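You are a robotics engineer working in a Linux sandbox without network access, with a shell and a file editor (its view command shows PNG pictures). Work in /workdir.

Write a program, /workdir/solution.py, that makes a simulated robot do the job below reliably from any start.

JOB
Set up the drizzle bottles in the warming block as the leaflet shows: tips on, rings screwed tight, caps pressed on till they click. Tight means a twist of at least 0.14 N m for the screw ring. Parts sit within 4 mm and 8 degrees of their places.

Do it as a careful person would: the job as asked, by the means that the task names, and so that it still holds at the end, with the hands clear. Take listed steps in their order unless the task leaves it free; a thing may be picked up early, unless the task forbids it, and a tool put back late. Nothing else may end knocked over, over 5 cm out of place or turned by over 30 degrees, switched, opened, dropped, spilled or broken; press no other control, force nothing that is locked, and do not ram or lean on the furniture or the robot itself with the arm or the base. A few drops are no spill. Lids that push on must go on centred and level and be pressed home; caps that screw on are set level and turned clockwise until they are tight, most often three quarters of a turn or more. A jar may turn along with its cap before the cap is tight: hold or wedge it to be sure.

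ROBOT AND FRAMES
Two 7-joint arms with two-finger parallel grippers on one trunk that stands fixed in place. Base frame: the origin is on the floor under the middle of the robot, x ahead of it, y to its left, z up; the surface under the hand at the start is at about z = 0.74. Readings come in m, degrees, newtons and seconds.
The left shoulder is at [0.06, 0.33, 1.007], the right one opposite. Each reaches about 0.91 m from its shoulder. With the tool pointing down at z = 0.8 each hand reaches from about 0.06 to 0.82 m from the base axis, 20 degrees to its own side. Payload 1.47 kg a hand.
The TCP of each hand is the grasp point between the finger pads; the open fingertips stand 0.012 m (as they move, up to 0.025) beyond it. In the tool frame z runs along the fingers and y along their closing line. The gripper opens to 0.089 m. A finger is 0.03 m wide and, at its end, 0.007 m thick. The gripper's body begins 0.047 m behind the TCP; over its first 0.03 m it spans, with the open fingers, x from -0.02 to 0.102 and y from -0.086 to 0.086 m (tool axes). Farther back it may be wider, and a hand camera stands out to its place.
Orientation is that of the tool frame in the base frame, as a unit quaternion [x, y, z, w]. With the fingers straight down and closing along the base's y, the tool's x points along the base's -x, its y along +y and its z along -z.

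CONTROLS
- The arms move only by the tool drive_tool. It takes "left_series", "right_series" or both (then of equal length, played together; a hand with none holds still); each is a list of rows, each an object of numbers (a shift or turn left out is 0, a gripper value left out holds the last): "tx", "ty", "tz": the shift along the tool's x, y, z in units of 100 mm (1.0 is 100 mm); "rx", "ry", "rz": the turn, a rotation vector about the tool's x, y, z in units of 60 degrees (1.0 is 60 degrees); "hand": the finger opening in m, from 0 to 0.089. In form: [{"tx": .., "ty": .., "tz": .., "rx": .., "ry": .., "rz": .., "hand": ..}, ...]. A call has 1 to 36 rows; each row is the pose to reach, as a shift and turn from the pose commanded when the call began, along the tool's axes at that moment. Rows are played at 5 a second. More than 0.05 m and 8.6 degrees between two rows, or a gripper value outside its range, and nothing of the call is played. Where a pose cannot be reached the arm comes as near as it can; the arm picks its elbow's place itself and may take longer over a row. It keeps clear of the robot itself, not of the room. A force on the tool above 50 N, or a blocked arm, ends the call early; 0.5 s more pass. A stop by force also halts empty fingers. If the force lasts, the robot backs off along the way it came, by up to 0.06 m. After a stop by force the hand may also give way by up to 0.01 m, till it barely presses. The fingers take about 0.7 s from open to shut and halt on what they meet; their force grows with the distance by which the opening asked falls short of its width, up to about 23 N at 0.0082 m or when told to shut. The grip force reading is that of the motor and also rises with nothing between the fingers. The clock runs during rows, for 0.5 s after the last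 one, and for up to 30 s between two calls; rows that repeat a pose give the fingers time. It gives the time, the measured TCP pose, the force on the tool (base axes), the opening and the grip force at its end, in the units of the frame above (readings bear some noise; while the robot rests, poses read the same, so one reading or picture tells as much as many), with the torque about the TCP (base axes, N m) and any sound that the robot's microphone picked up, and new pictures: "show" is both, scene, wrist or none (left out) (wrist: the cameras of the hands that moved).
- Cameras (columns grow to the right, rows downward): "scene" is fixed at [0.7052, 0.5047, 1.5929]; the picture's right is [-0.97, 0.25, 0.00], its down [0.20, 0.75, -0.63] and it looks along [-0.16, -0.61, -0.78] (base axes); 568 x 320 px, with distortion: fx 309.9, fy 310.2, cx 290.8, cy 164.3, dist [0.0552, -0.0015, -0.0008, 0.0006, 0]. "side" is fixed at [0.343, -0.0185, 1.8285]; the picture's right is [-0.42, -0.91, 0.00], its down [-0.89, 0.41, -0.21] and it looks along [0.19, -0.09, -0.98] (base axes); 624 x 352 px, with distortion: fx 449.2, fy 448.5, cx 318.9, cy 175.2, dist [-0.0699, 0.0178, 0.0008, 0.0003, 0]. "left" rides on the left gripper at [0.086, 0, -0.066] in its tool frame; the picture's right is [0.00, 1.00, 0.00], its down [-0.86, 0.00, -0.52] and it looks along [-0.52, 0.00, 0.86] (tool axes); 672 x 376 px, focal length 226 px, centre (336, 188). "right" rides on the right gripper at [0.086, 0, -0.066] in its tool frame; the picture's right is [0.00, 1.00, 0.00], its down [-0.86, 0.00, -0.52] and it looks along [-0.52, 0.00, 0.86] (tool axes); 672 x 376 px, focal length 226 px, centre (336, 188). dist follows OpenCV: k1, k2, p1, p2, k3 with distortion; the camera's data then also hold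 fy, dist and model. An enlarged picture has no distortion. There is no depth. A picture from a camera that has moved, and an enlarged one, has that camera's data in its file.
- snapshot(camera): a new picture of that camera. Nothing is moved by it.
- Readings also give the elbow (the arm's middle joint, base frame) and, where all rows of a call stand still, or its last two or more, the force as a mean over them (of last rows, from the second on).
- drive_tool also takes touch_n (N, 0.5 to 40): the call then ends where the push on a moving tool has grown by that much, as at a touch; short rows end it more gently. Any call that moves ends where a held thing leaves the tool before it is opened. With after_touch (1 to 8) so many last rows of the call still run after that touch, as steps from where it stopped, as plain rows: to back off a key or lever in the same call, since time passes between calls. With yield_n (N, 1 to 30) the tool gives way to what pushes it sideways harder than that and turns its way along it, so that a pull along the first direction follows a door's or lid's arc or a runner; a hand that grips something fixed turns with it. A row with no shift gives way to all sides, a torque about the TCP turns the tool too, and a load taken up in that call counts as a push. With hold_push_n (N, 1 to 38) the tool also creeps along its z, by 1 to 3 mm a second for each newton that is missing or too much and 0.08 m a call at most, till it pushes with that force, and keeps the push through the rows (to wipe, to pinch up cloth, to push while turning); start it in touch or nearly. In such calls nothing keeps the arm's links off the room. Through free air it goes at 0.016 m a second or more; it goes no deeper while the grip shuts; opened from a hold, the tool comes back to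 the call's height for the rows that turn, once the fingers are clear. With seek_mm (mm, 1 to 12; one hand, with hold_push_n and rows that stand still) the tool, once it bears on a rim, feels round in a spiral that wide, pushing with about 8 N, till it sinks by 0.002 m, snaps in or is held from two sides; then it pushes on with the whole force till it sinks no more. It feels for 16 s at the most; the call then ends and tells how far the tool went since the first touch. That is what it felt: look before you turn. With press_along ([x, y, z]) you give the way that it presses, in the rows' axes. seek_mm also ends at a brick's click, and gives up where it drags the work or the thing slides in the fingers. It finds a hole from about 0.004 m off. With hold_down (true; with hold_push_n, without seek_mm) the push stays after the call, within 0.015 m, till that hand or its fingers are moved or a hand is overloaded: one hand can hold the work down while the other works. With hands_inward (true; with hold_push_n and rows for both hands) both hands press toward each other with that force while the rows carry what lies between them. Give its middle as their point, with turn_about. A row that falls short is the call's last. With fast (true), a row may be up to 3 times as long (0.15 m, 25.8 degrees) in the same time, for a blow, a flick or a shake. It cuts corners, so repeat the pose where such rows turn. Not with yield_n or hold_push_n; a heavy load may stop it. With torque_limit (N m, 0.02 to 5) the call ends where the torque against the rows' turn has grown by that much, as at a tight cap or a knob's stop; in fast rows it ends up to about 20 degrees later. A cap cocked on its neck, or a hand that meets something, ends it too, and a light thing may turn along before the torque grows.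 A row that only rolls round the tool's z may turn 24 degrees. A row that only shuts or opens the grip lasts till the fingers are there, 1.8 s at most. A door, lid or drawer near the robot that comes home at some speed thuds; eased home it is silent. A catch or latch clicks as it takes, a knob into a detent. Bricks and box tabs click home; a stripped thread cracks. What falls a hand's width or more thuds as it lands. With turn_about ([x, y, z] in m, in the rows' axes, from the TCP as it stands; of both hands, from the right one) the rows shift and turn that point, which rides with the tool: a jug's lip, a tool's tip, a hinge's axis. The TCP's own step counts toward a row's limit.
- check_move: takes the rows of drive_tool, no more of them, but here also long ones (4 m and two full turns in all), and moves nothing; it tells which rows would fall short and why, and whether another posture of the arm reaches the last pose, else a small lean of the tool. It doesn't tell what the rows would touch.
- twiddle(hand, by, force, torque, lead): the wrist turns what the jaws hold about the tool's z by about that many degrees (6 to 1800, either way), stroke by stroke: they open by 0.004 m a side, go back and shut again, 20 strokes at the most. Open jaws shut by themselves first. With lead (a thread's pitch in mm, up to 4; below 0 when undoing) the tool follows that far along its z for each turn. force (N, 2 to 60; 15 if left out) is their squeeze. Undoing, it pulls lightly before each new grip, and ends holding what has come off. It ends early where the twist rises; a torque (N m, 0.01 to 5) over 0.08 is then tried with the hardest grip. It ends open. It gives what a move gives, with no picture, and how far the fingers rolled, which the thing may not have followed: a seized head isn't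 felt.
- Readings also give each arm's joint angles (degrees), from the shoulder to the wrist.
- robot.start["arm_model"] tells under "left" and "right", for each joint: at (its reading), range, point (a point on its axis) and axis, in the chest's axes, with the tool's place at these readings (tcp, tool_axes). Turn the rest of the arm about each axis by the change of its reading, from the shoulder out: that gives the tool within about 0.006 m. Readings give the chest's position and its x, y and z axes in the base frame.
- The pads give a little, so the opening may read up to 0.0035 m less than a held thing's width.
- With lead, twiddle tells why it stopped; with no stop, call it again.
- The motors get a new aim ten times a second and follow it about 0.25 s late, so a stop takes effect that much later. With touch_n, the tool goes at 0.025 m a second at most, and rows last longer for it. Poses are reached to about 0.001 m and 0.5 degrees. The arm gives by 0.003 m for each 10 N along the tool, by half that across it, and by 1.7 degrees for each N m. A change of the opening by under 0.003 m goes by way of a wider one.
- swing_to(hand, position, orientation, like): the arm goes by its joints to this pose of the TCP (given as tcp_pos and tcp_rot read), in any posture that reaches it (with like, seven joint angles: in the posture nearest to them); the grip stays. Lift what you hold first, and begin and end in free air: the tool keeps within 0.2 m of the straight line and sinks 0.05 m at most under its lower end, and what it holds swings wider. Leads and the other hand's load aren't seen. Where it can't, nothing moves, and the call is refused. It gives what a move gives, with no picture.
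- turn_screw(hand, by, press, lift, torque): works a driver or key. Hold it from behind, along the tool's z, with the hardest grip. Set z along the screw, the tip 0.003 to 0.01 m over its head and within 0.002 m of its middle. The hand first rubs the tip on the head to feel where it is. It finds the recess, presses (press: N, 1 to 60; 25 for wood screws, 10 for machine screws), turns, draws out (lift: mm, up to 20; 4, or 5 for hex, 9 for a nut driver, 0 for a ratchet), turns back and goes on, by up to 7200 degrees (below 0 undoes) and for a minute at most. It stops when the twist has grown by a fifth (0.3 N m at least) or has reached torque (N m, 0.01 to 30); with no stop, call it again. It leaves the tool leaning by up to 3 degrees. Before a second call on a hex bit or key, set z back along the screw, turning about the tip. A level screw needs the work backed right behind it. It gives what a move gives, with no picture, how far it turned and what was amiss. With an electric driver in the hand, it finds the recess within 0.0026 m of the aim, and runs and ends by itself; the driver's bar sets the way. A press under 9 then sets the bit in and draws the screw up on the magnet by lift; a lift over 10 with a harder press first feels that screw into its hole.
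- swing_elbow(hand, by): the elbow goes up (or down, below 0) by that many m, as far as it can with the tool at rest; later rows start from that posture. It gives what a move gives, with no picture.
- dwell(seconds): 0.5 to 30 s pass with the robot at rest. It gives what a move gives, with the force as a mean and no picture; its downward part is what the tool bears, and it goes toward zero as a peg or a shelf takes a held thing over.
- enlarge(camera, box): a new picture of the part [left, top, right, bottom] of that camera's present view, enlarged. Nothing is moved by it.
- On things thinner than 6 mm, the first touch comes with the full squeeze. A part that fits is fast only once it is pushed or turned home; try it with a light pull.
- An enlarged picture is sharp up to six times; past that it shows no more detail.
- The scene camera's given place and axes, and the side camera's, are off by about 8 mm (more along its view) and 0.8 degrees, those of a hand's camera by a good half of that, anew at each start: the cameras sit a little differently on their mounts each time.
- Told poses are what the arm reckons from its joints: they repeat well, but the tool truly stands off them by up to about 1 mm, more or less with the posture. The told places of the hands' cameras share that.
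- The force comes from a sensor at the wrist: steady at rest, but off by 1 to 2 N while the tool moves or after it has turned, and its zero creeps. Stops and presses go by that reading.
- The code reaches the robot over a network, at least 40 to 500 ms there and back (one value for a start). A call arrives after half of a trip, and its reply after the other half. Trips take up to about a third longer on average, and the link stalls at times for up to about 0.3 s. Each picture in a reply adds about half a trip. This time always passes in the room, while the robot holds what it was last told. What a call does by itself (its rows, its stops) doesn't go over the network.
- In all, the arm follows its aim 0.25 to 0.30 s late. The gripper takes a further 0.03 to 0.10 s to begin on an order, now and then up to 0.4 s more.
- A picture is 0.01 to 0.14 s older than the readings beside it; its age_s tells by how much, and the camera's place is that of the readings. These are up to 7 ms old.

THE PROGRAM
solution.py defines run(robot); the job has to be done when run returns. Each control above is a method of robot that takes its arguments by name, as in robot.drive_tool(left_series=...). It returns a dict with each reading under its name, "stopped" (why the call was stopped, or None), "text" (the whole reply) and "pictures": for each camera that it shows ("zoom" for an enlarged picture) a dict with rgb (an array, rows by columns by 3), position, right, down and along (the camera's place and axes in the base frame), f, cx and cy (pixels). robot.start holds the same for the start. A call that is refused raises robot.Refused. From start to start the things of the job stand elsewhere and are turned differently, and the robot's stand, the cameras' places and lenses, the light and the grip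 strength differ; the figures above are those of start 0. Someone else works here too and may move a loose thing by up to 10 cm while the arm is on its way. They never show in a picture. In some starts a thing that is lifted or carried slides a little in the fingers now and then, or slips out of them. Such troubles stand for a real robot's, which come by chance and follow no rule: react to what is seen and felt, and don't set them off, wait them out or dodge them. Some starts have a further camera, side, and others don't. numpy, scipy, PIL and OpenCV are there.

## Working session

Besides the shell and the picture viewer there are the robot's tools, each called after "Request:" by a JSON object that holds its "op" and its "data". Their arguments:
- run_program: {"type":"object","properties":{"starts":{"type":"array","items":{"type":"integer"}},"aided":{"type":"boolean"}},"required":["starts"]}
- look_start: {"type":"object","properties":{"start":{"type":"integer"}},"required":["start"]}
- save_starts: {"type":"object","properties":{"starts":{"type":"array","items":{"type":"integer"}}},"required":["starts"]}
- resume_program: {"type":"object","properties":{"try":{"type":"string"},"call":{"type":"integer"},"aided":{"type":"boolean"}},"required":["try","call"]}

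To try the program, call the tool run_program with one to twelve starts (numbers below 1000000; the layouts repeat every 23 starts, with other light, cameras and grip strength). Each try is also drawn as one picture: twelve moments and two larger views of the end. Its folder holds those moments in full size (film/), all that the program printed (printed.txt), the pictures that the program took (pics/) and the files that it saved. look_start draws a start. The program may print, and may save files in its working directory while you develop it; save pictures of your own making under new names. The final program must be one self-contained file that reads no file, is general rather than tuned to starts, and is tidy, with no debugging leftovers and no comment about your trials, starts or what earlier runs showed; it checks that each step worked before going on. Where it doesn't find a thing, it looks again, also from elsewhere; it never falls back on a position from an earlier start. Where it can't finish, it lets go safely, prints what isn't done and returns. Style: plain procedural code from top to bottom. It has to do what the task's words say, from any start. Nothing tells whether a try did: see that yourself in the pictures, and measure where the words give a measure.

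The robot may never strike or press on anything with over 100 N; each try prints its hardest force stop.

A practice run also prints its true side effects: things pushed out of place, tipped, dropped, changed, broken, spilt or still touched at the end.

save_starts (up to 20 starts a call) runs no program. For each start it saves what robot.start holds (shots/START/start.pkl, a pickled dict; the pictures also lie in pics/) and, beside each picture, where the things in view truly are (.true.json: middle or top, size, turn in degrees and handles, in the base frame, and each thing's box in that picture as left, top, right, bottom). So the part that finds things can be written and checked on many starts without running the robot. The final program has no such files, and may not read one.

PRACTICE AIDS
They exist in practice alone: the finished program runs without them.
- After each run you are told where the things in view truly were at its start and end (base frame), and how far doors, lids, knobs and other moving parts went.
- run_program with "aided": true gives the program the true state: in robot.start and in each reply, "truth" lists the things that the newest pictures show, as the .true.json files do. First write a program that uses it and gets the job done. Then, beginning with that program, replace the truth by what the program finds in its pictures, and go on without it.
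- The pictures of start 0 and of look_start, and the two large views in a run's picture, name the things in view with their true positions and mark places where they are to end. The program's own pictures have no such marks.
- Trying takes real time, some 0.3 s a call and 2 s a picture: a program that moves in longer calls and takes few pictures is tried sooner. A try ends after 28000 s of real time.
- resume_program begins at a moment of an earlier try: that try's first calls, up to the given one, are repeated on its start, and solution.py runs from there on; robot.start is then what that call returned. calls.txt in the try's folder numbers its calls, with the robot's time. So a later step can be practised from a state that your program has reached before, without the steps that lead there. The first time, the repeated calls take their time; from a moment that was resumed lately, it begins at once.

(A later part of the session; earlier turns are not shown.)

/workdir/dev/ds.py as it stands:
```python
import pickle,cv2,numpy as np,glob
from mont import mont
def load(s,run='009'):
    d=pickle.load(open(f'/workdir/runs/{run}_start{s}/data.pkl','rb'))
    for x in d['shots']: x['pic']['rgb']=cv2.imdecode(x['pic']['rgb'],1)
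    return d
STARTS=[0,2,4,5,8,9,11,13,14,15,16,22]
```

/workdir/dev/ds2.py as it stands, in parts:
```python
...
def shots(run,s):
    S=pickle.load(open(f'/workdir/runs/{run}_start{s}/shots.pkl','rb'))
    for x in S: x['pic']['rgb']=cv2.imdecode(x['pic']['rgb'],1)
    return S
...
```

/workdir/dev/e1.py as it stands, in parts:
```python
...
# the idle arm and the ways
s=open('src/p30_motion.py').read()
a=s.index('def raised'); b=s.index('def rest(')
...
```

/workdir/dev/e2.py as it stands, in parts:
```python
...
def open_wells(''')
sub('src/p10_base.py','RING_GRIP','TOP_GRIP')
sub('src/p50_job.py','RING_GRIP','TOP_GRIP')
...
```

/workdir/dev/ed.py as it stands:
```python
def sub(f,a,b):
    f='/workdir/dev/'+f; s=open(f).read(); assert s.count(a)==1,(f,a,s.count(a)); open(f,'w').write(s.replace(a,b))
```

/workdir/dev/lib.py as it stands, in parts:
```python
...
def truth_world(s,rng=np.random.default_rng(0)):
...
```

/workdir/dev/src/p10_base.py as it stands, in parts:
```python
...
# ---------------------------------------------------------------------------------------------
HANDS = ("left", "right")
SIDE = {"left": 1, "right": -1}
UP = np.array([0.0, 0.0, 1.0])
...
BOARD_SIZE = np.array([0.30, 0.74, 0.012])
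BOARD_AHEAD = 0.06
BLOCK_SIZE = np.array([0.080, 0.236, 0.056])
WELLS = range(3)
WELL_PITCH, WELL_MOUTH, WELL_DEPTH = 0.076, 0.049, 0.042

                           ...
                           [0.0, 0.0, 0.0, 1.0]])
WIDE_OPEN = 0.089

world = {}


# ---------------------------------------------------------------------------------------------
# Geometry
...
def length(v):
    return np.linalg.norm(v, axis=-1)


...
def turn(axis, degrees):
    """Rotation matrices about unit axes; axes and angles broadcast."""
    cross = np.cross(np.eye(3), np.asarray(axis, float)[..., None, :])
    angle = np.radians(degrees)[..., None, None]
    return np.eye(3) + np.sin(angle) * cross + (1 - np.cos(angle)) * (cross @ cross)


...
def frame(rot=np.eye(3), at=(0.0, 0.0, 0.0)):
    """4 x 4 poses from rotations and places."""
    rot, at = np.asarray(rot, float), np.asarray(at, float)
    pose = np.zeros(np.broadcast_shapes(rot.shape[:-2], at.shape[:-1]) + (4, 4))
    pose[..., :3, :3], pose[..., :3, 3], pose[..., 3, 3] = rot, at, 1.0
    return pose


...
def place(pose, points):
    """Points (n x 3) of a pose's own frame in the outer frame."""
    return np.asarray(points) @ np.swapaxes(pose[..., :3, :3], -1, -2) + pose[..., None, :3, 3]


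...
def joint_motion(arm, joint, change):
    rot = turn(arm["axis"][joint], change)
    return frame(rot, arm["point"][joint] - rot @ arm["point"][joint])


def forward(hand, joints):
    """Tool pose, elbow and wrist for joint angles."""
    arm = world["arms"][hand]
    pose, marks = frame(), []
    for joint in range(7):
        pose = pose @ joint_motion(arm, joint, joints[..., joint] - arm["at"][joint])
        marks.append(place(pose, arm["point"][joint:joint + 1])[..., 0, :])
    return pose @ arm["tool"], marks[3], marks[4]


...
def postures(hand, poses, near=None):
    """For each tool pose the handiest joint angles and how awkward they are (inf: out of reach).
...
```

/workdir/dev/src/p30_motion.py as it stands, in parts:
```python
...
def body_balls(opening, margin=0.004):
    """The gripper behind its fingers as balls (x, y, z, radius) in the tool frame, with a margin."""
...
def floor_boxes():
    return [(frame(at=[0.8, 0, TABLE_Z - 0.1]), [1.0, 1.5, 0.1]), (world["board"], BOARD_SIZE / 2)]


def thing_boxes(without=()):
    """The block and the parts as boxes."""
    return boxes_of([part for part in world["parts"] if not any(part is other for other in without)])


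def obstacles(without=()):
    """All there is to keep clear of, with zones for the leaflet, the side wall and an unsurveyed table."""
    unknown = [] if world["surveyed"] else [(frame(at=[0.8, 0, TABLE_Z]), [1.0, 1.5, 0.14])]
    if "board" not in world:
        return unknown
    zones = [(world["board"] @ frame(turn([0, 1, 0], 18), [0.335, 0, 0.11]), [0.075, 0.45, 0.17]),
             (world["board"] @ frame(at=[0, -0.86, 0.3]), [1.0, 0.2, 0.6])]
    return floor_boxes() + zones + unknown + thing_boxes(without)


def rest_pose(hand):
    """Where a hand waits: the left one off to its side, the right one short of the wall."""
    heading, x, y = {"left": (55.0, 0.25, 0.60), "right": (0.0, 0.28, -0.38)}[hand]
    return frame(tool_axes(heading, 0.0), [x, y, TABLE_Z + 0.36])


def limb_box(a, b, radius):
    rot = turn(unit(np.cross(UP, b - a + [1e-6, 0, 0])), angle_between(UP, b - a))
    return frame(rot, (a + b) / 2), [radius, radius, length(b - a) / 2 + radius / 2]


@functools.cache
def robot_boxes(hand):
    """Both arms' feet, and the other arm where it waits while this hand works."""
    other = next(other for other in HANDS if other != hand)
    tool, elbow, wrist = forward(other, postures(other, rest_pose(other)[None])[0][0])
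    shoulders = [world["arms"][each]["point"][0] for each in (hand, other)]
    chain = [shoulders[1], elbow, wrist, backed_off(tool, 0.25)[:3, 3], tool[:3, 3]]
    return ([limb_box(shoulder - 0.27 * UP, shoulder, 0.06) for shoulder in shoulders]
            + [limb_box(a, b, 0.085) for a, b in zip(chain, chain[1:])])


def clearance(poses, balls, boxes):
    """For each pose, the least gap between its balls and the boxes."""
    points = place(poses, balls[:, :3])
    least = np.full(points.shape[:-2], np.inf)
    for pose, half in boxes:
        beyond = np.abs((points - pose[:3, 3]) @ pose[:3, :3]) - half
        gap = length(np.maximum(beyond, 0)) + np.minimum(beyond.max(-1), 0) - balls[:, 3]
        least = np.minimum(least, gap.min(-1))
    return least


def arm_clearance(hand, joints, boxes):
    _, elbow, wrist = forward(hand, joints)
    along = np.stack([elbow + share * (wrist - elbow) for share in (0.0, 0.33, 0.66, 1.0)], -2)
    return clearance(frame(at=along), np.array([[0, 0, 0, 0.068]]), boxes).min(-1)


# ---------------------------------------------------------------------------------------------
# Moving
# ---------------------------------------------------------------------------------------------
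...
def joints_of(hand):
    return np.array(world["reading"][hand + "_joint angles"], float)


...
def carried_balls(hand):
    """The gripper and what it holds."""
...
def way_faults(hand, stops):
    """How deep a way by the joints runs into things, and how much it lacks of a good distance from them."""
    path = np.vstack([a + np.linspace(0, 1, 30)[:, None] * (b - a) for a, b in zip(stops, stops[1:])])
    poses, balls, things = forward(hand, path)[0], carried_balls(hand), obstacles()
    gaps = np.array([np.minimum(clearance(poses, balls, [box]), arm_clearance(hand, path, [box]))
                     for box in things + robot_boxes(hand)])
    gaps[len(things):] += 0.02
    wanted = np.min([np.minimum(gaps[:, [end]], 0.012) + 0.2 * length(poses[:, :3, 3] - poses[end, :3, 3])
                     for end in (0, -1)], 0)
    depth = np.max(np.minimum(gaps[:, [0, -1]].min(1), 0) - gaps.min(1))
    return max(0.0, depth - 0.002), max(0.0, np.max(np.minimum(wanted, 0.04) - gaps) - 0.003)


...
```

View /workdir/dev/m1.png

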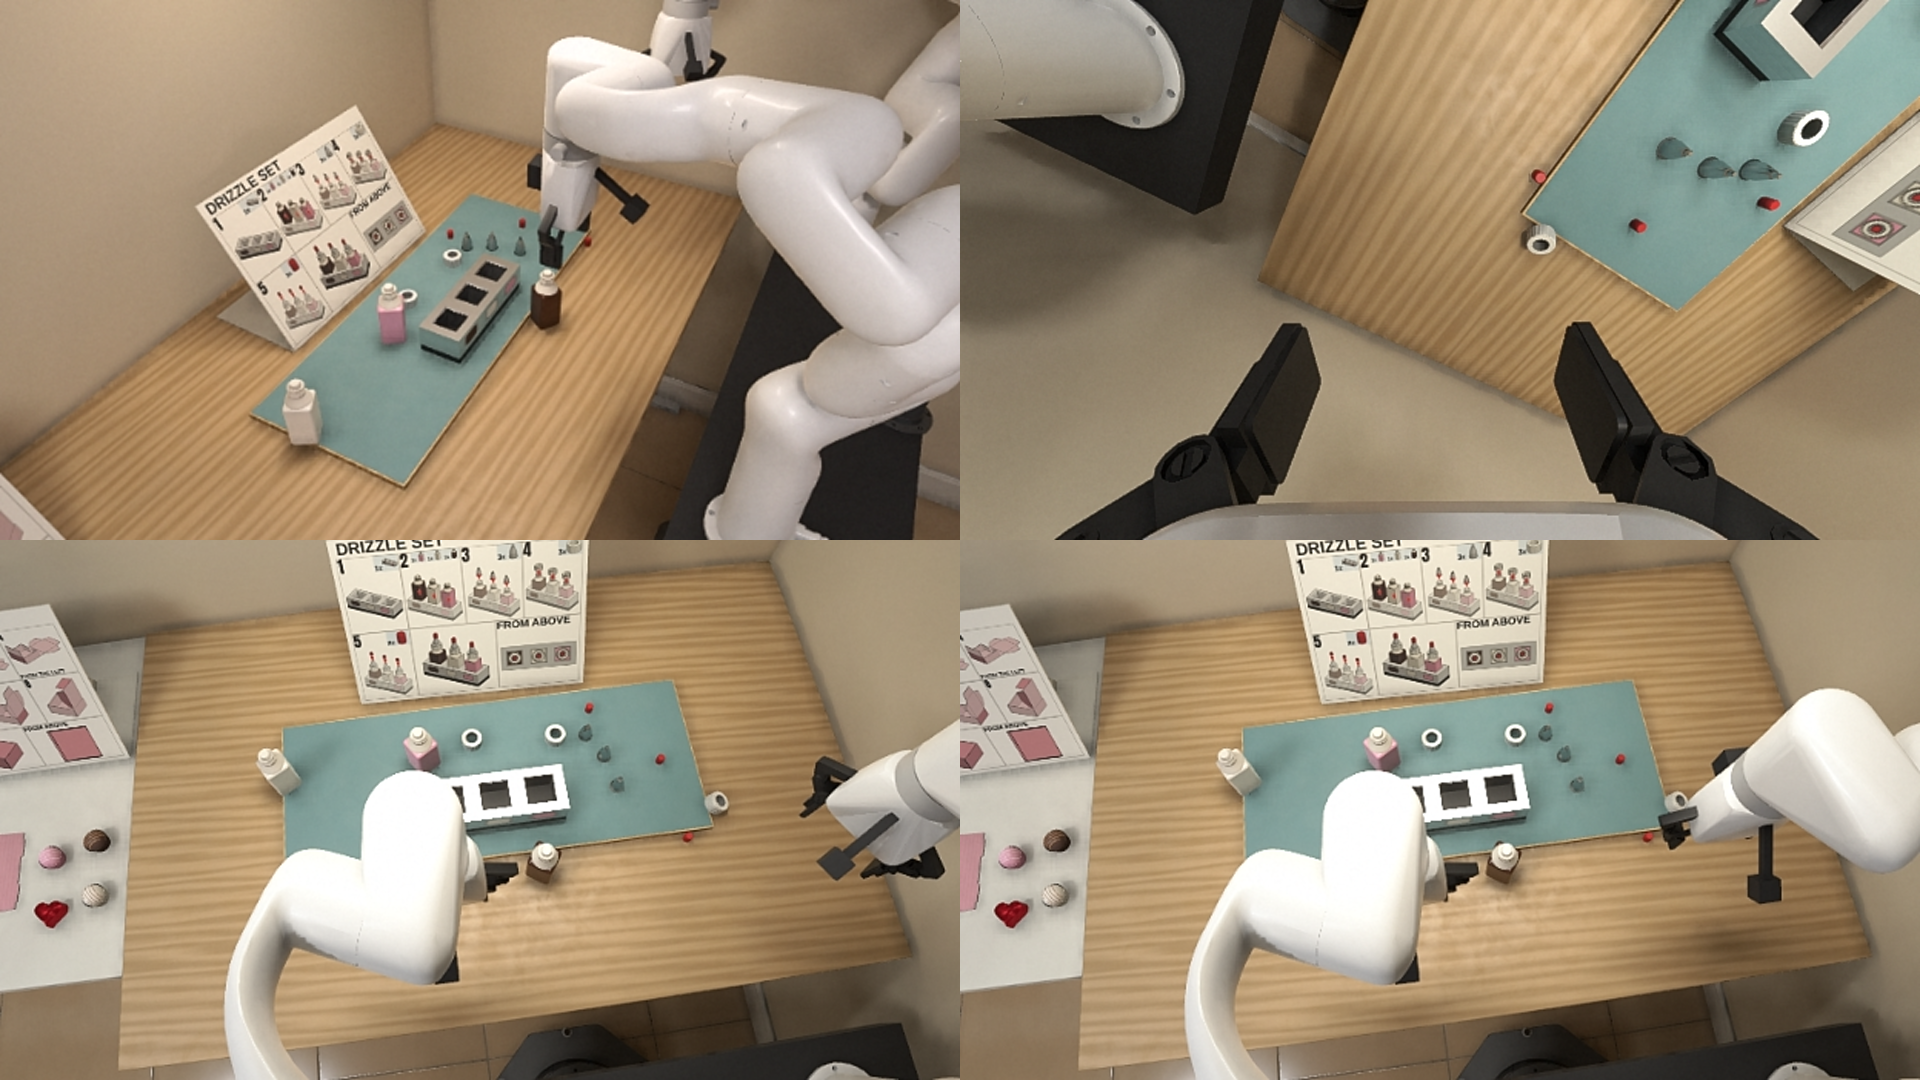

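```bash
cd /workdir; grep -B3 -A4 REFUSED runs/012_start17/log.txt | cut -c1-420; grep -h REFUSED runs/01[12]*/log.txt | cut -c1-330 | sort | uniq | head -20
```

```text
  82.6     tip  0.50 [ 691. -112.  772.] t0 err[0.8 0.6 0.2] tilt 0/0
  82.6     tip  0.46 [ 718. -255.  771.] t0 err[ 0.9  0.2 -0.6] tilt 0/0
  82.6 TAKE bottle dark [376. 235. 764.] t90 right w2 c6.5 pick30 b60
 116.6    REFUSED swing_to it found no way there; nothing moved
 116.6    TEXT ['right hand out of reach, approached as far as the arm can: row 17 (row 17: the arm would meet the other arm; short by 0.007 m and 2.0 degrees)']
 121.0 SETBACK the right arm didn't get to a pose
 122.7 TAKE bottle pink [605. 257. 812.] t0 left w0 c0.8 pick10 b10
 137.8 Traceback (most recent call last):
  88.4    REFUSED swing_to it found no way there; nothing moved
 110.0    REFUSED swing_to it found no way there; nothing moved
 116.6    REFUSED swing_to it found no way there; nothing moved
 162.5    REFUSED swing_to it found no way there; nothing moved
 172.1    REFUSED swing_to it found no way there; nothing moved
 173.0    REFUSED swing_to it found no way there; nothing moved
 177.5    REFUSED swing_to it found no way there; nothing moved
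 182.1    REFUSED swing_to it found no way there; nothing moved
 182.9    REFUSED swing_to it found no way there; nothing moved
 187.6    REFUSED swing_to it found no way there; nothing moved
 192.1    REFUSED swing_to it found no way there; nothing moved
 193.0    REFUSED swing_to it found no way there; nothing moved
 197.6    REFUSED swing_to it found no way there; nothing moved
 202.1    REFUSED swing_to it found no way there; nothing moved
 203.0    REFUSED swing_to it found no way there; nothing moved
 207.6    REFUSED swing_to it found no way there; nothing moved
 212.1    REFUSED swing_to it found no way there; nothing moved
 213.0    REFUSED swing_to it found no way there; nothing moved
 217.5    REFUSED swing_to it found no way there; nothing moved
 222.1    REFUSED swing_to it found no way there; nothing moved
```

```bash
cd /workdir/dev; export OMP_NUM_THREADS=1 OPENBLAS_NUM_THREADS=1; cat > t35.py <<'E'
from lib import *
def links(hand):
    arm=world['arms'][hand]; A=arm['axis']; P=arm['point']; sh,el,wr=P[0],P[3],P[4]
    f=A[4]*np.sign((wr-el)@A[4]); u=A[2]*np.sign((el-sh)@A[2])
    return [(1,sh+0.07*A[1],0.05),(1,sh+0.06*A[1]+0.08*u,0.05),(1,sh+0.02*A[1]+0.15*u,0.047),(2,sh+0.22*u,0.047),
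     (2,el,0.05),(3,el-0.09*A[3],0.05),(3,wr-0.27*f-0.06*A[3],0.05),(3,wr-0.18*f,0.045),(4,wr-0.09*f+0.04*A[5],0.035),(4,wr+0.06*A[5],0.04),(5,wr,0.042)]
def proj(c,X):
    R=np.array([c['right'],c['down'],c['along']]); q=(X-c['position'])@R.T
    uv,_=cv2.projectPoints(q.reshape(-1,1,3),np.zeros(3),np.zeros(3),np.array([[c['f'],0,c['cx']],[0,c.get('fy',c['f']),c['cy']],[0,0,1.]]),np.array(c.get('dist',[0]*5),float))
    return uv[:,0],q[:,2]
ims=[]
for s,cam in [(1,'scene'),(1,'side'),(0,'side'),(13,'scene'),(18,'side'),(9,'scene')]:
    truth_world(s)
    if not os.path.exists(f'../shots/{s}/pics/000_{cam}.json'): cam='scene'
    c=json.load(open(f'../shots/{s}/pics/000_{cam}.json')); im=cv2.imread(f'../shots/{s}/pics/000_{cam}.png'); z=800/im.shape[1]
    im=cv2.resize(im,(800,450),interpolation=cv2.INTER_CUBIC)
    for h in HANDS:
        L=links(h); uv,d=proj(c,np.array([l[1] for l in L]))
        for (k,_,r),p,dd in zip(L,uv,d):
            if dd>0.15 and abs(p).max()<3000: cv2.circle(im,tuple((p*z).astype(int)),int(r*c['f']/dd*z),[0,(255,0,0),(0,160,0),(0,0,255),(255,0,255),(0,160,255)][k],1,cv2.LINE_AA)
    ims.append(im)
cv2.imwrite('m1.png',np.vstack([np.hstack(ims[k:k+2]) for k in (0,2,4)]))
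E
python t35.py
```

```text
(no output)
```

View /workdir/dev/m1.png

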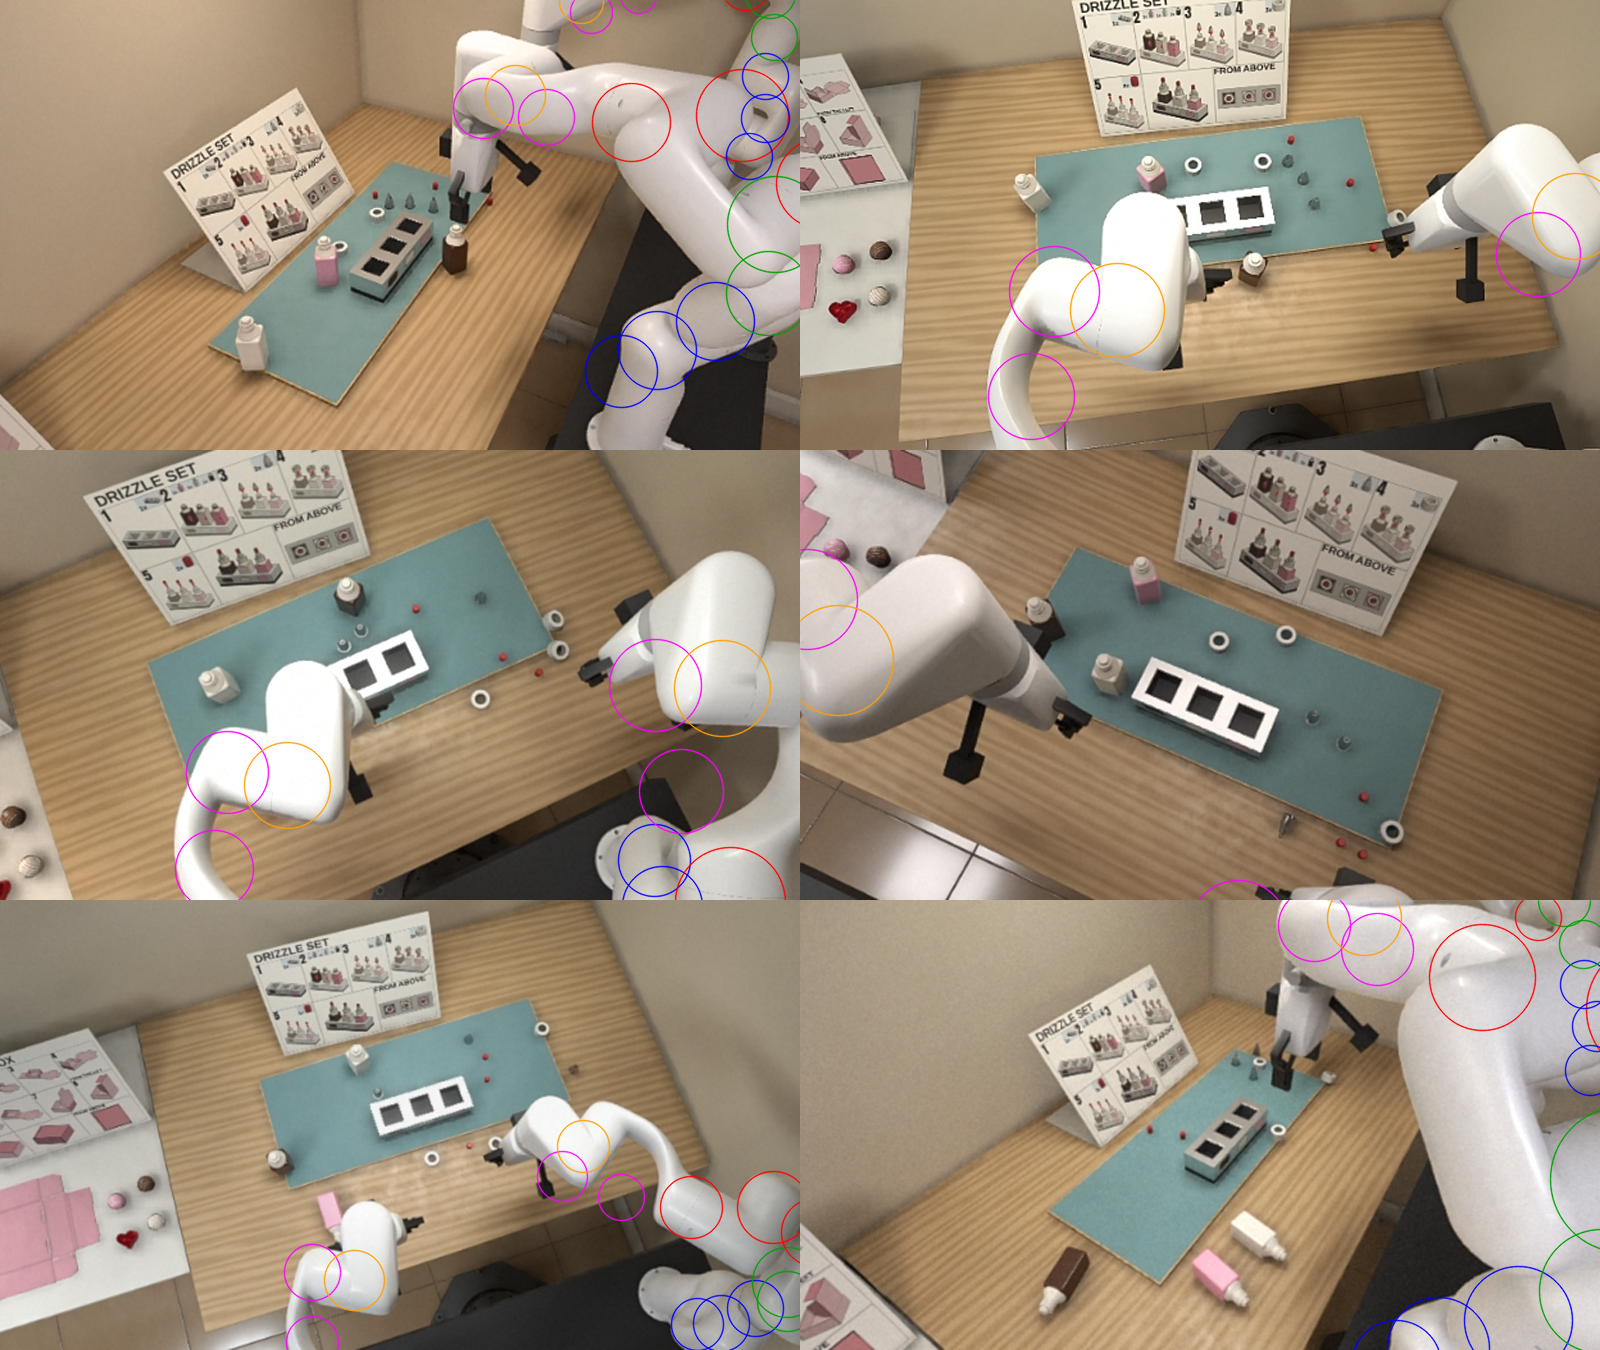

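```bash
cd /workdir/dev; export OMP_NUM_THREADS=1 OPENBLAS_NUM_THREADS=1; python - <<'E'
s=open('t35.py').read()
a=s.index("    return [(1,sh"); b=s.index("def proj")
s=s[:a]+"""    o=SIDE[hand]; print(hand,A[1],A[3],A[5],(wr-el)@A[4],(el-sh)@A[2]); up=A[5]*0
    return [(1,sh-o*0.07*A[1],0.05),(1,sh-o*0.05*A[1]+0.09*u,0.05),(1,sh+0.19*u,0.05),
     (2,el,0.055),(3,el+o*0.095*A[3],0.05),(3,wr-0.255*f+o*0.085*A[3],0.05),(3,wr-0.25*f+o*0.02*A[3],0.05),(3,wr-0.17*f,0.045),(4,wr-0.085*f+o*0.06*A[5],0.035),(4,wr+o*0.06*A[5],0.04),(5,wr-o*0.005*A[5],0.045),(5,P[6]-0.09*A[6],0.045)]
"""+s[b:]
s=s.replace("[(1,'scene'),(1,'side'),(0,'side'),(13,'scene'),(18,'side'),(9,'scene')]","[(1,'scene'),(3,'scene'),(0,'scene'),(21,'scene'),(18,'side'),(9,'scene')]")
open('t35.py','w').write(s)
E
python t35.py | head -2
```

```text
left [0.63 0.78 0.  ] [ 0.39  0.91 -0.12] [0.41 0.91 0.  ] -0.3425259262906534 -0.2929711420099328
right [-0.88  0.48  0.  ] [-0.5   0.85  0.15] [-0.53  0.85 -0.  ] 0.34253216175714635 0.2930550274812025
```

View /workdir/dev/m1.png

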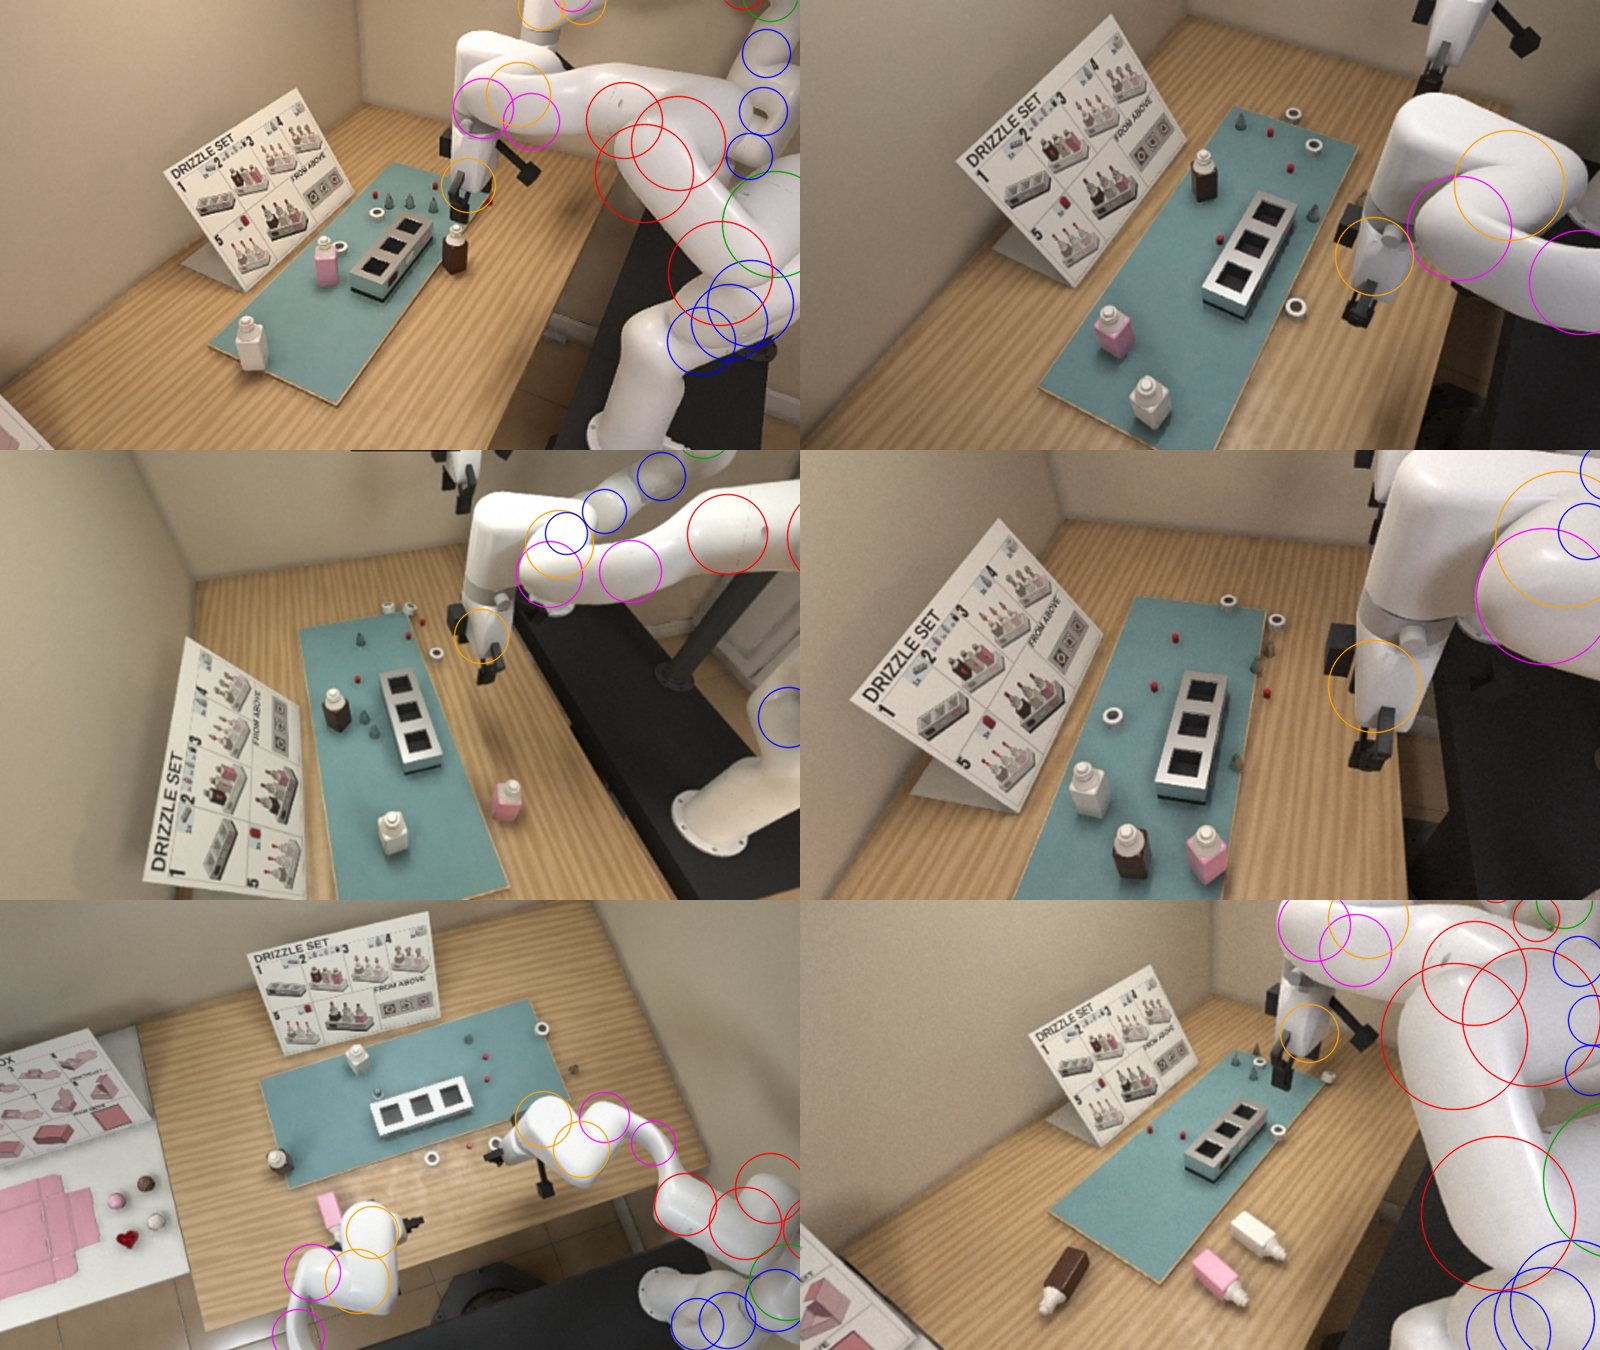

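```bash
cd /workdir/dev; export OMP_NUM_THREADS=1 OPENBLAS_NUM_THREADS=1; cp -r src src_012; grep -n "forward(" src/*.py *.py | grep -v "^t[0-9]*\.py" ; python - <<'E'
from ed import sub
sub('src/p10_base.py','''WIDE_OPEN = 0.089
''','''WIDE_OPEN = 0.089
# An arm's links as balls: (last joint that moves it, joint it's measured from, along, outward, radius).
ARM_SHAPE = [(1, 2, -0.1, 0.0, 0.055), (3, 3, 0.0, 0.0, 0.055), (3, 3, 0.0, 0.095, 0.052), (3, 4, -0.255, 0.085, 0.052),
             (3, 4, -0.25, 0.02, 0.052), (3, 4, -0.17, 0.0, 0.05), (4, 4, -0.085, 0.055, 0.04), (4, 4, 0.0, 0.055, 0.045),
             (5, 4, 0.0, -0.01, 0.05)]
''')
sub('src/p10_base.py','''    """Tool pose, elbow and wrist for joint angles."""
    arm = world["arms"][hand]
    pose, marks = frame(), []
    for joint in range(7):
        pose = pose @ joint_motion(arm, joint, joints[..., joint] - arm["at"][joint])
        marks.append(place(pose, arm["point"][joint:joint + 1])[..., 0, :])
    return pose @ arm["tool"], marks[3], marks[4]
''','''    """The tool's pose and the middles of the arm's balls for joint angles."""
    arm = world["arms"][hand]
    links = list(itertools.accumulate((joint_motion(arm, k, joints[..., k] - arm["at"][k]) for k in range(7)), np.matmul))
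    axes = SIDE[hand] * arm["axis"]
    middles = [place(links[link], [arm["point"][joint] - along * axes[joint] + out * axes[link | 1]])
               for link, joint, along, out, _ in ARM_SHAPE]
    return links[6] @ arm["tool"], np.concatenate(middles, -2)
''')
s=open('src/p30_motion.py').read()
a=s.index("def limb_box"); b=s.index("# ---",s.index("def arm_clearance"))
s=s[:a]+'''@functools.cache
def robot_boxes(hand):
    """Both arms' feet, and the other arm where it waits while this hand works."""
    other = next(other for other in HANDS if other != hand)
    tool, middles = forward(other, postures(other, rest_pose(other)[None])[0][0])
    feet = [(frame(at=world["arms"][each]["point"][0] - 0.12 * UP), [half, half, half + 0.1])
            for each, half in ((hand, 0.06), (other, 0.11))]
    return feet + [(tool @ frame(at=[0, 0, -0.14]), [0.11, 0.11, 0.18])] + [
        (frame(at=middle), [ball[-1] + 0.025] * 3) for middle, ball in zip(middles, ARM_SHAPE)]


def least_gap(points, radii, boxes):
    """For each set of balls, the least gap between them and the boxes."""
    least = np.full(points.shape[:-2], np.inf)
    for pose, half in boxes:
        beyond = np.abs((points - pose[:3, 3]) @ pose[:3, :3]) - half
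        gap = length(np.maximum(beyond, 0)) + np.minimum(beyond.max(-1), 0) - radii
        least = np.minimum(least, gap.min(-1))
    return least


def clearance(poses, balls, boxes):
    return least_gap(place(poses, balls[:, :3]), balls[:, 3], boxes)


def arm_clearance(hand, joints, boxes):
    return least_gap(forward(hand, joints)[1], np.array(ARM_SHAPE)[:, -1], boxes)


'''+s[b:]
open('src/p30_motion.py','w').write(s)
sub('src/p30_motion.py','''    poses, balls, things = forward(hand, path)[0], carried_balls(hand), obstacles()
    gaps = np.array([np.minimum(clearance(poses, balls, [box]), arm_clearance(hand, path, [box]))
                     for box in things + robot_boxes(hand)])
''','''    (poses, middles), balls, things = forward(hand, path), carried_balls(hand), obstacles()
    points = np.concatenate([place(poses, balls[:, :3]), middles], 1)
    radii = np.r_[balls[:, 3], np.array(ARM_SHAPE)[:, -1]]
    gaps = np.array([least_gap(points, radii, [box]) for box in things + robot_boxes(hand)])
''')
sub('src/p30_motion.py','''    if "board" not in world:
        return unknown
    zones = [(world["board"] @ frame(turn([0, 1, 0], 18), [0.335, 0, 0.11]), [0.075, 0.45, 0.17]),
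             (world["board"] @ frame(at=[0, -0.86, 0.3]), [1.0, 0.2, 0.6])]
    return floor_boxes() + zones + unknown + thing_boxes(without)
''','''    if "board" not in world:
        return unknown + [wall_box(-LEAST_ROOM)]
    leaflet = world["board"] @ frame(turn([0, 1, 0], 18), [0.335, 0, 0.11]), [0.075, 0.45, 0.17]
    return floor_boxes() + [leaflet, wall_box(world["board"][1, 3] - WALL_ASIDE)] + unknown + thing_boxes(without)
''')
sub('src/p30_motion.py','''def thing_boxes(''','''def wall_box(y):
    return frame(at=[0.5, y - 0.2, 1.0]), [1.0, 0.2, 1.0]


def thing_boxes(''')
sub('src/p10_base.py','''BOARD_AHEAD = 0.06
''','''BOARD_AHEAD = 0.06
# The wall on the right: how far it is from the board's middle, and the least room it leaves the robot.
WALL_ASIDE, LEAST_ROOM = 0.66, 0.52
''')
E
cat > t36.py <<'E'
from lib import *
truth_world(1)
j=np.array([38.6, -26.6, -22.4, 122.7, -6.5, 82.2, -102.5]); T,M=forward('right',j); print(T[:3,3],(M[:,1]-np.array(ARM_SHAPE)[:,-1]).round(3).tolist())
for s in range(23):
    truth_world(s); h='right'; M=forward(h,joints_of(h))[1]
    print(s,'wall',round(world['board'][1,3]-0.66,3),'start miny',(M[:,1]-np.array(ARM_SHAPE)[:,-1]).min().round(3),'other arm',[ (arm_clearance(h,joints_of(h),robot_boxes(h))).round(2) for h in HANDS])
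truth_world(17)
S=pickle.load(open('../runs/012_start17/shots.pkl','rb')); h,t=S[-1]['world']['failed'][0]
j,c=postures(h,t[None]); print(t,j,c)
for b in robot_boxes(h): print(b[0][:3,3],b[1],arm_clearance(h,j,[b]),clearance(t,body_balls(.06),[b]))
h='right';print(postures(h,rest_pose(h)[None]),(forward(h,postures(h,rest_pose(h)[None])[0][0])[1][:,1]-np.array(ARM_SHAPE)[:,-1]).round(3).tolist())
E
python t36.py
```

```text
src/p10_base.py:155:def forward(hand, joints):
src/p30_motion.py:90:    tool, elbow, wrist = forward(other, postures(other, rest_pose(other)[None])[0][0])
src/p30_motion.py:109:    _, elbow, wrist = forward(hand, joints)
src/p30_motion.py:204:    poses, balls, things = forward(hand, path)[0], carried_balls(hand), obstacles()
src/p30_motion.py:234:        if not swing(robot, hand, leg, target if k == len(legs) - 1 else forward(hand, leg)[0]):
e1.py:135:    poses, balls, things = forward(hand, path)[0], carried_balls(hand), obstacles()
e1.py:165:        if not swing(robot, hand, leg, target if k == len(legs) - 1 else forward(hand, leg)[0]):
e1.py:194:    tool, elbow, wrist = forward(other, postures(other, rest_pose(other)[None])[0][0])
[ 0.4  -0.26  1.07] [-0.439, -0.456, -0.541, -0.512, -0.449, -0.402, -0.415, -0.392, -0.336]
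0 wall -0.68 start miny -0.4 other arm [np.float64(0.1), np.float64(0.06)]
1 wall -0.53 start miny -0.51 other arm [np.float64(0.08), np.float64(0.09)]
2 wall -0.58 start miny -0.571 other arm [np.float64(0.09), np.float64(0.08)]
3 wall -0.58 start miny -0.533 other arm [np.float64(0.08), np.float64(0.09)]
4 wall -0.63 start miny -0.533 other arm [np.float64(0.08), np.float64(0.09)]
5 wall -0.63 start miny -0.567 other arm [np.float64(0.09), np.float64(0.08)]
6 wall -0.58 start miny -0.532 other arm [np.float64(0.08), np.float64(0.08)]
7 wall -0.58 start miny -0.538 other arm [np.float64(0.08), np.float64(0.08)]
8 wall -0.58 start miny -0.56 other arm [np.float64(0.08), np.float64(0.07)]
9 wall -0.68 start miny -0.605 other arm [np.float64(0.09), np.float64(0.07)]
10 wall -0.58 start miny -0.522 other arm [np.float64(0.08), np.float64(0.08)]
11 wall -0.68 start miny -0.569 other arm [np.float64(0.08), np.float64(0.08)]
12 wall -0.73 start miny -0.575 other arm [np.float64(0.1), np.float64(0.08)]
13 wall -0.73 start miny -0.396 other arm [np.float64(0.1), np.float64(0.07)]
14 wall -0.53 start miny -0.529 other arm [np.float64(0.09), np.float64(0.09)]
15 wall -0.68 start miny -0.621 other arm [np.float64(0.09), np.float64(0.07)]
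16 wall -0.63 start miny -0.629 other arm [np.float64(0.1), np.float64(0.06)]
17 wall -0.73 start miny -0.617 other arm [np.float64(0.09), np.float64(0.07)]
18 wall -0.58 start miny -0.428 other arm [np.float64(0.07), np.float64(0.1)]
19 wall -0.68 start miny -0.563 other arm [np.float64(0.1), np.float64(0.08)]
20 wall -0.68 start miny -0.431 other arm [np.float64(0.1), np.float64(0.06)]
21 wall -0.58 start miny -0.529 other arm [np.float64(0.08), np.float64(0.08)]
22 wall -0.73 start miny -0.492 other arm [np.float64(0.1), np.float64(0.09)]
[[-0.86  0.05  0.5   0.32]
 [ 0.05  1.   -0.03  0.24]
 [-0.5   0.   -0.87  0.85]
 [ 0.    0.    0.    1.  ]] [[ 64.23  33.67  11.85  94.55 -45.67  54.62 -75.  ]] [0.15]
[ 0.06 -0.33  0.89] [0.06, 0.06, 0.16] [0.07] 0.4543771157926427
[0.06 0.33 0.89] [0.11, 0.11, 0.21000000000000002] [0.01] -0.02778592322205793
[0.25 0.6  1.24] [0.11, 0.11, 0.18] [0.22] 0.16110831017782876
[0.01 0.25 1.18] [0.08, 0.08, 0.08] [0.07] 0.0590060344151708
[0.01 0.25 1.29] [0.08, 0.08, 0.08] [0.12] 0.12705919489072964
[-0.07  0.31  1.29] [0.077, 0.077, 0.077] [0.2] 0.18661050753685016
[-0.01  0.38  1.36] [0.077, 0.077, 0.077] [0.24] 0.20685043741428644
[0.05 0.34 1.36] [0.077, 0.077, 0.077] [0.19] 0.17806172655620758
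[0.11 0.4  1.36] [0.07500000000000001, 0.07500000000000001, 0.07500000000000001] [0.2] 0.17631579396178806
[0.11 0.5  1.35] [0.065, 0.065, 0.065] [0.28] 0.23769436360805296
[0.16 0.57 1.35] [0.07, 0.07, 0.07] [0.32] 0.27587806219761846
[0.21 0.53 1.35] [0.07500000000000001, 0.07500000000000001, 0.07500000000000001] [0.28] 0.24113698275608997
(array([[ -8.17, -48.63,  -2.56, 133.63,  -1.93,  94.97, -10.  ]]), array([0.02])) [-0.365, -0.361, -0.452, -0.458, -0.395, -0.387, -0.446, -0.466, -0.407]
```

```bash
cd /workdir/dev; export OMP_NUM_THREADS=1 OPENBLAS_NUM_THREADS=1; python - <<'E'
from ed import sub
sub('src/p10_base.py','HANDS = ("left", "right")','HANDS = ("right", "left")')
E
cat fake.py; cat t29.py
```

```text
from ds2 import *
class Fake:
    class Refused(Exception): pass
    def __init__(s): s.legs=[]
    def swing_to(s,hand,position,like,orientation):
        s.legs.append((hand,joints_of(hand),np.array(like)))
        r=dict(world['reading']); r[hand+'_tcp_pos']=position; r[hand+'_tcp_rot']=orientation; r[hand+'_joint angles']=like; r['stopped']=None
        return r
import lib
from lib import *
G=lib.__dict__
class Fake:
    class Refused(Exception): pass
    def put(s,hand,pose,joints=None):
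        if joints is None:
            j,c=postures(hand,pose[None],joints_of(hand)); joints=j[0] if np.isfinite(c[0]) else joints_of(hand)
            if not np.isfinite(c[0]): print('   glide out of reach',sys._getframe(4).f_code.co_name,sys._getframe(5).f_code.co_name)
        r=dict(world['reading']); r[hand+'_tcp_pos']=pose[:3,3]; r[hand+'_tcp_rot']=Rotation.from_matrix(pose[:3,:3]).as_quat(); r[hand+'_joint angles']=joints; r['stopped']=None; r['heard']='snap'
        return r
    def swing_to(s,hand,position,like,orientation): return s.put(hand,frame(Rotation.from_quat(orientation).as_matrix(),position),like)
    def dwell(s,seconds): return world['reading']
    def twiddle(s,hand,**k): return dict(world['reading'],stopped='torque asked for')
    def drive_tool(s,**k):
        hand='left' if 'left_series' in k else 'right'; row=k[hand+'_series'][-1]
        if 'hand' in row:
            o=row['hand']
            if o==0: o=WIDTH[min(world['parts'],key=lambda p:length(centre_of(p)-tool_pose(hand)[:3,3]-0.018*tool_pose(hand)[:3,2])+0.02*(p['well'] is not None and p['kind']!='ring'))['kind']]
            return dict(world['reading'],**{hand+'_opening':o},stopped=None)
        return s.put(hand,tool_pose(hand)@frame(Rotation.from_rotvec(np.array([row[a] for a in('rx','ry','rz')])*60,degrees=True).as_matrix(),np.array([row[a] for a in('tx','ty','tz')])/10))
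G['look']=lambda *a:{}
G['look_closely']=lambda robot,hand,part:look_twice(robot,hand,centre_of(part),0.04,thing_boxes([part]))
G['fit_block']=lambda *a:world['block']
G['find_stack']=lambda robot,hand,well:bool(look_twice(robot,hand,well_floor(well)[:3,3]+0.13*UP,0.04,[]))
G['find_grip']=lambda *a:None
G['inspect']=lambda robot,hand,part:0.0*len(look_twice(robot,hand,centre_of(part),0.04,[]))
G['spot_block']=lambda *a:world['block']; G['calibrate']=lambda h,v,b:b; G['find_parts']=lambda v,k:P if not k else []; G['read_labels']=lambda *a:['pink','white','dark']
cw=clear_way; stat=[]
def clear_way2(hand,t,n):
    r=cw(hand,t,n); who=sys._getframe(2).f_code.co_name
    if r is None: print('   NO WAY',who,hand,t[:3,3],tool_pose(hand)[:3,3])
    else:
        f=way_faults(hand,r)[1]; stat.append(len(r))
        if f>0.012: print('   lack',who,hand,round(f,3),len(r))
    return r
G['clear_way']=clear_way2
for s in map(int,sys.argv[2:]):
    rng=np.random.default_rng(int(sys.argv[1])+s); t0=time.time()
    truth_world(s,rng); P=world['parts']; blk,board=world['block'],world['board']; R=Fake(); R.start=world['reading']
    tints=list(rng.permutation(np.array([[.3,.3,.3],[1,1,1],[1,.6,.8]])))
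    for p in P: p.update(tries=0,tints=[tints.pop()] if p['kind']=='bottle' else [])
    G['begin'](R); world['block']=blk; G['begin_']=G['begin']; G['begin']=lambda r:None; stat.clear()
    print('==',s); run(R); G['begin']=G['begin_']; print('   ',np.bincount(stat),round(time.time()-t0),'s',flush=True)
```

```bash
cd /workdir/dev; export OMP_NUM_THREADS=1 OPENBLAS_NUM_THREADS=1; python - <<'E'
from ed import sub
sub('t29.py',"        r=dict(world['reading']); r[hand+'_tcp_pos']=pose[:3,3]","""        path=joints_of(hand)+np.linspace(0.1,1,10)[:,None]*(np.array(joints)-joints_of(hand)); T,M=forward(hand,path); wb=[wall_box(board[1,3]-0.67)]
        s.wall=min(getattr(s,'wall',9),arm_clearance(hand,path,wb).min(),clearance(T,carried_balls(hand),wb).min())
        r=dict(world['reading']); r[hand+'_tcp_pos']=pose[:3,3]""")
sub('t29.py',"print('   ',np.bincount(stat),","print('   wall',round(R.wall,3),np.bincount(stat),")
E
(timeout 560 python t29.py 0 1 14 2 16 8 17 18 6 3 7 10 21 > a.txt 2>&1 &); timeout 560 python t29.py 0 0 4 5 9 11 12 13 15 19 20 22 > b.txt 2>&1; sleep 5; cat a.txt b.txt
```

```text
== 1
All three bottles are set up.
   wall 0.0 [ 0  0 35 15  4] 22 s
== 14
All three bottles are set up.
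   wall 0.0 [ 0  0 41 12  3] 27 s
== 2
All three bottles are set up.
   wall 0.026 [ 0  0 37 15  4] 27 s
== 16
All three bottles are set up.
   wall 0.019 [ 0  0 39 15  3] 19 s
== 8
Setback: no cap is at hand
Setback: no cap is at hand
Setback: no cap is at hand
Setback: no cap is at hand
Setback: no cap is at hand
Setback: no cap is at hand
Setback: no cap is at hand
Setback: no cap is at hand
Setback: no cap is at hand
Setback: no cap is at hand
Setback: no cap is at hand
Setback: no cap is at hand
Setback: no cap is at hand
Setback: no cap is at hand
Setback: no cap is at hand
Setback: no cap is at hand
Setback: no cap is at hand
Setback: no cap is at hand
Setback: no cap is at hand
Setback: no cap is at hand
Setback: no cap is at hand
Setback: no cap is at hand
Setback: no cap is at hand
Setback: no cap is at hand
Setback: no cap is at hand
Setback: no cap is at hand
Not done (wells count from the right): cap at well 2
   wall 0.02 [  0   0 340  15   2] 32 s
== 17
All three bottles are set up.
   wall 0.13 [ 0  0 40 18] 26 s
== 18
All three bottles are set up.
   wall 0.063 [ 0  0 42 15  3] 22 s
== 6
All three bottles are set up.
   wall 0.064 [ 0  0 51  9  2] 26 s
== 3
All three bottles are set up.
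   wall 0.061 [ 0  0 48 12  3] 25 s
== 7
All three bottles are set up.
   wall 0.062 [ 0  0 40 17  2] 24 s
== 10
All three bottles are set up.
   wall 0.039 [ 0  0 42 13  1] 20 s
== 0
All three bottles are set up.
   wall 0.086 [ 0  0 43 12  3] 30 s
== 4
All three bottles are set up.
   wall 0.111 [ 0  0 47 13  1] 34 s
== 5
All three bottles are set up.
   wall 0.078 [ 0  0 42 16  4] 35 s
== 9
All three bottles are set up.
   wall 0.087 [ 0  0 37 13  4] 28 s
== 11
All three bottles are set up.
   wall 0.127 [ 0  0 40 15  3] 20 s
== 12
   lack poise left 0.013 3
   lack seat left 0.035 3
All three bottles are set up.
   wall 0.171 [ 0  0 39 20  1] 25 s
== 13
All three bottles are set up.
   wall 0.114 [ 0  0 39 11  6] 21 s
== 15
All three bottles are set up.
   wall 0.076 [ 0  0 43 14  2] 26 s
== 19
All three bottles are set up.
   wall 0.132 [ 0  0 43 14] 23 s
== 20
All three bottles are set up.
   wall 0.155 [ 0  0 43 13] 18 s
== 22
All three bottles are set up.
   wall 0.184 [ 0  0 42 13  2] 20 s
```

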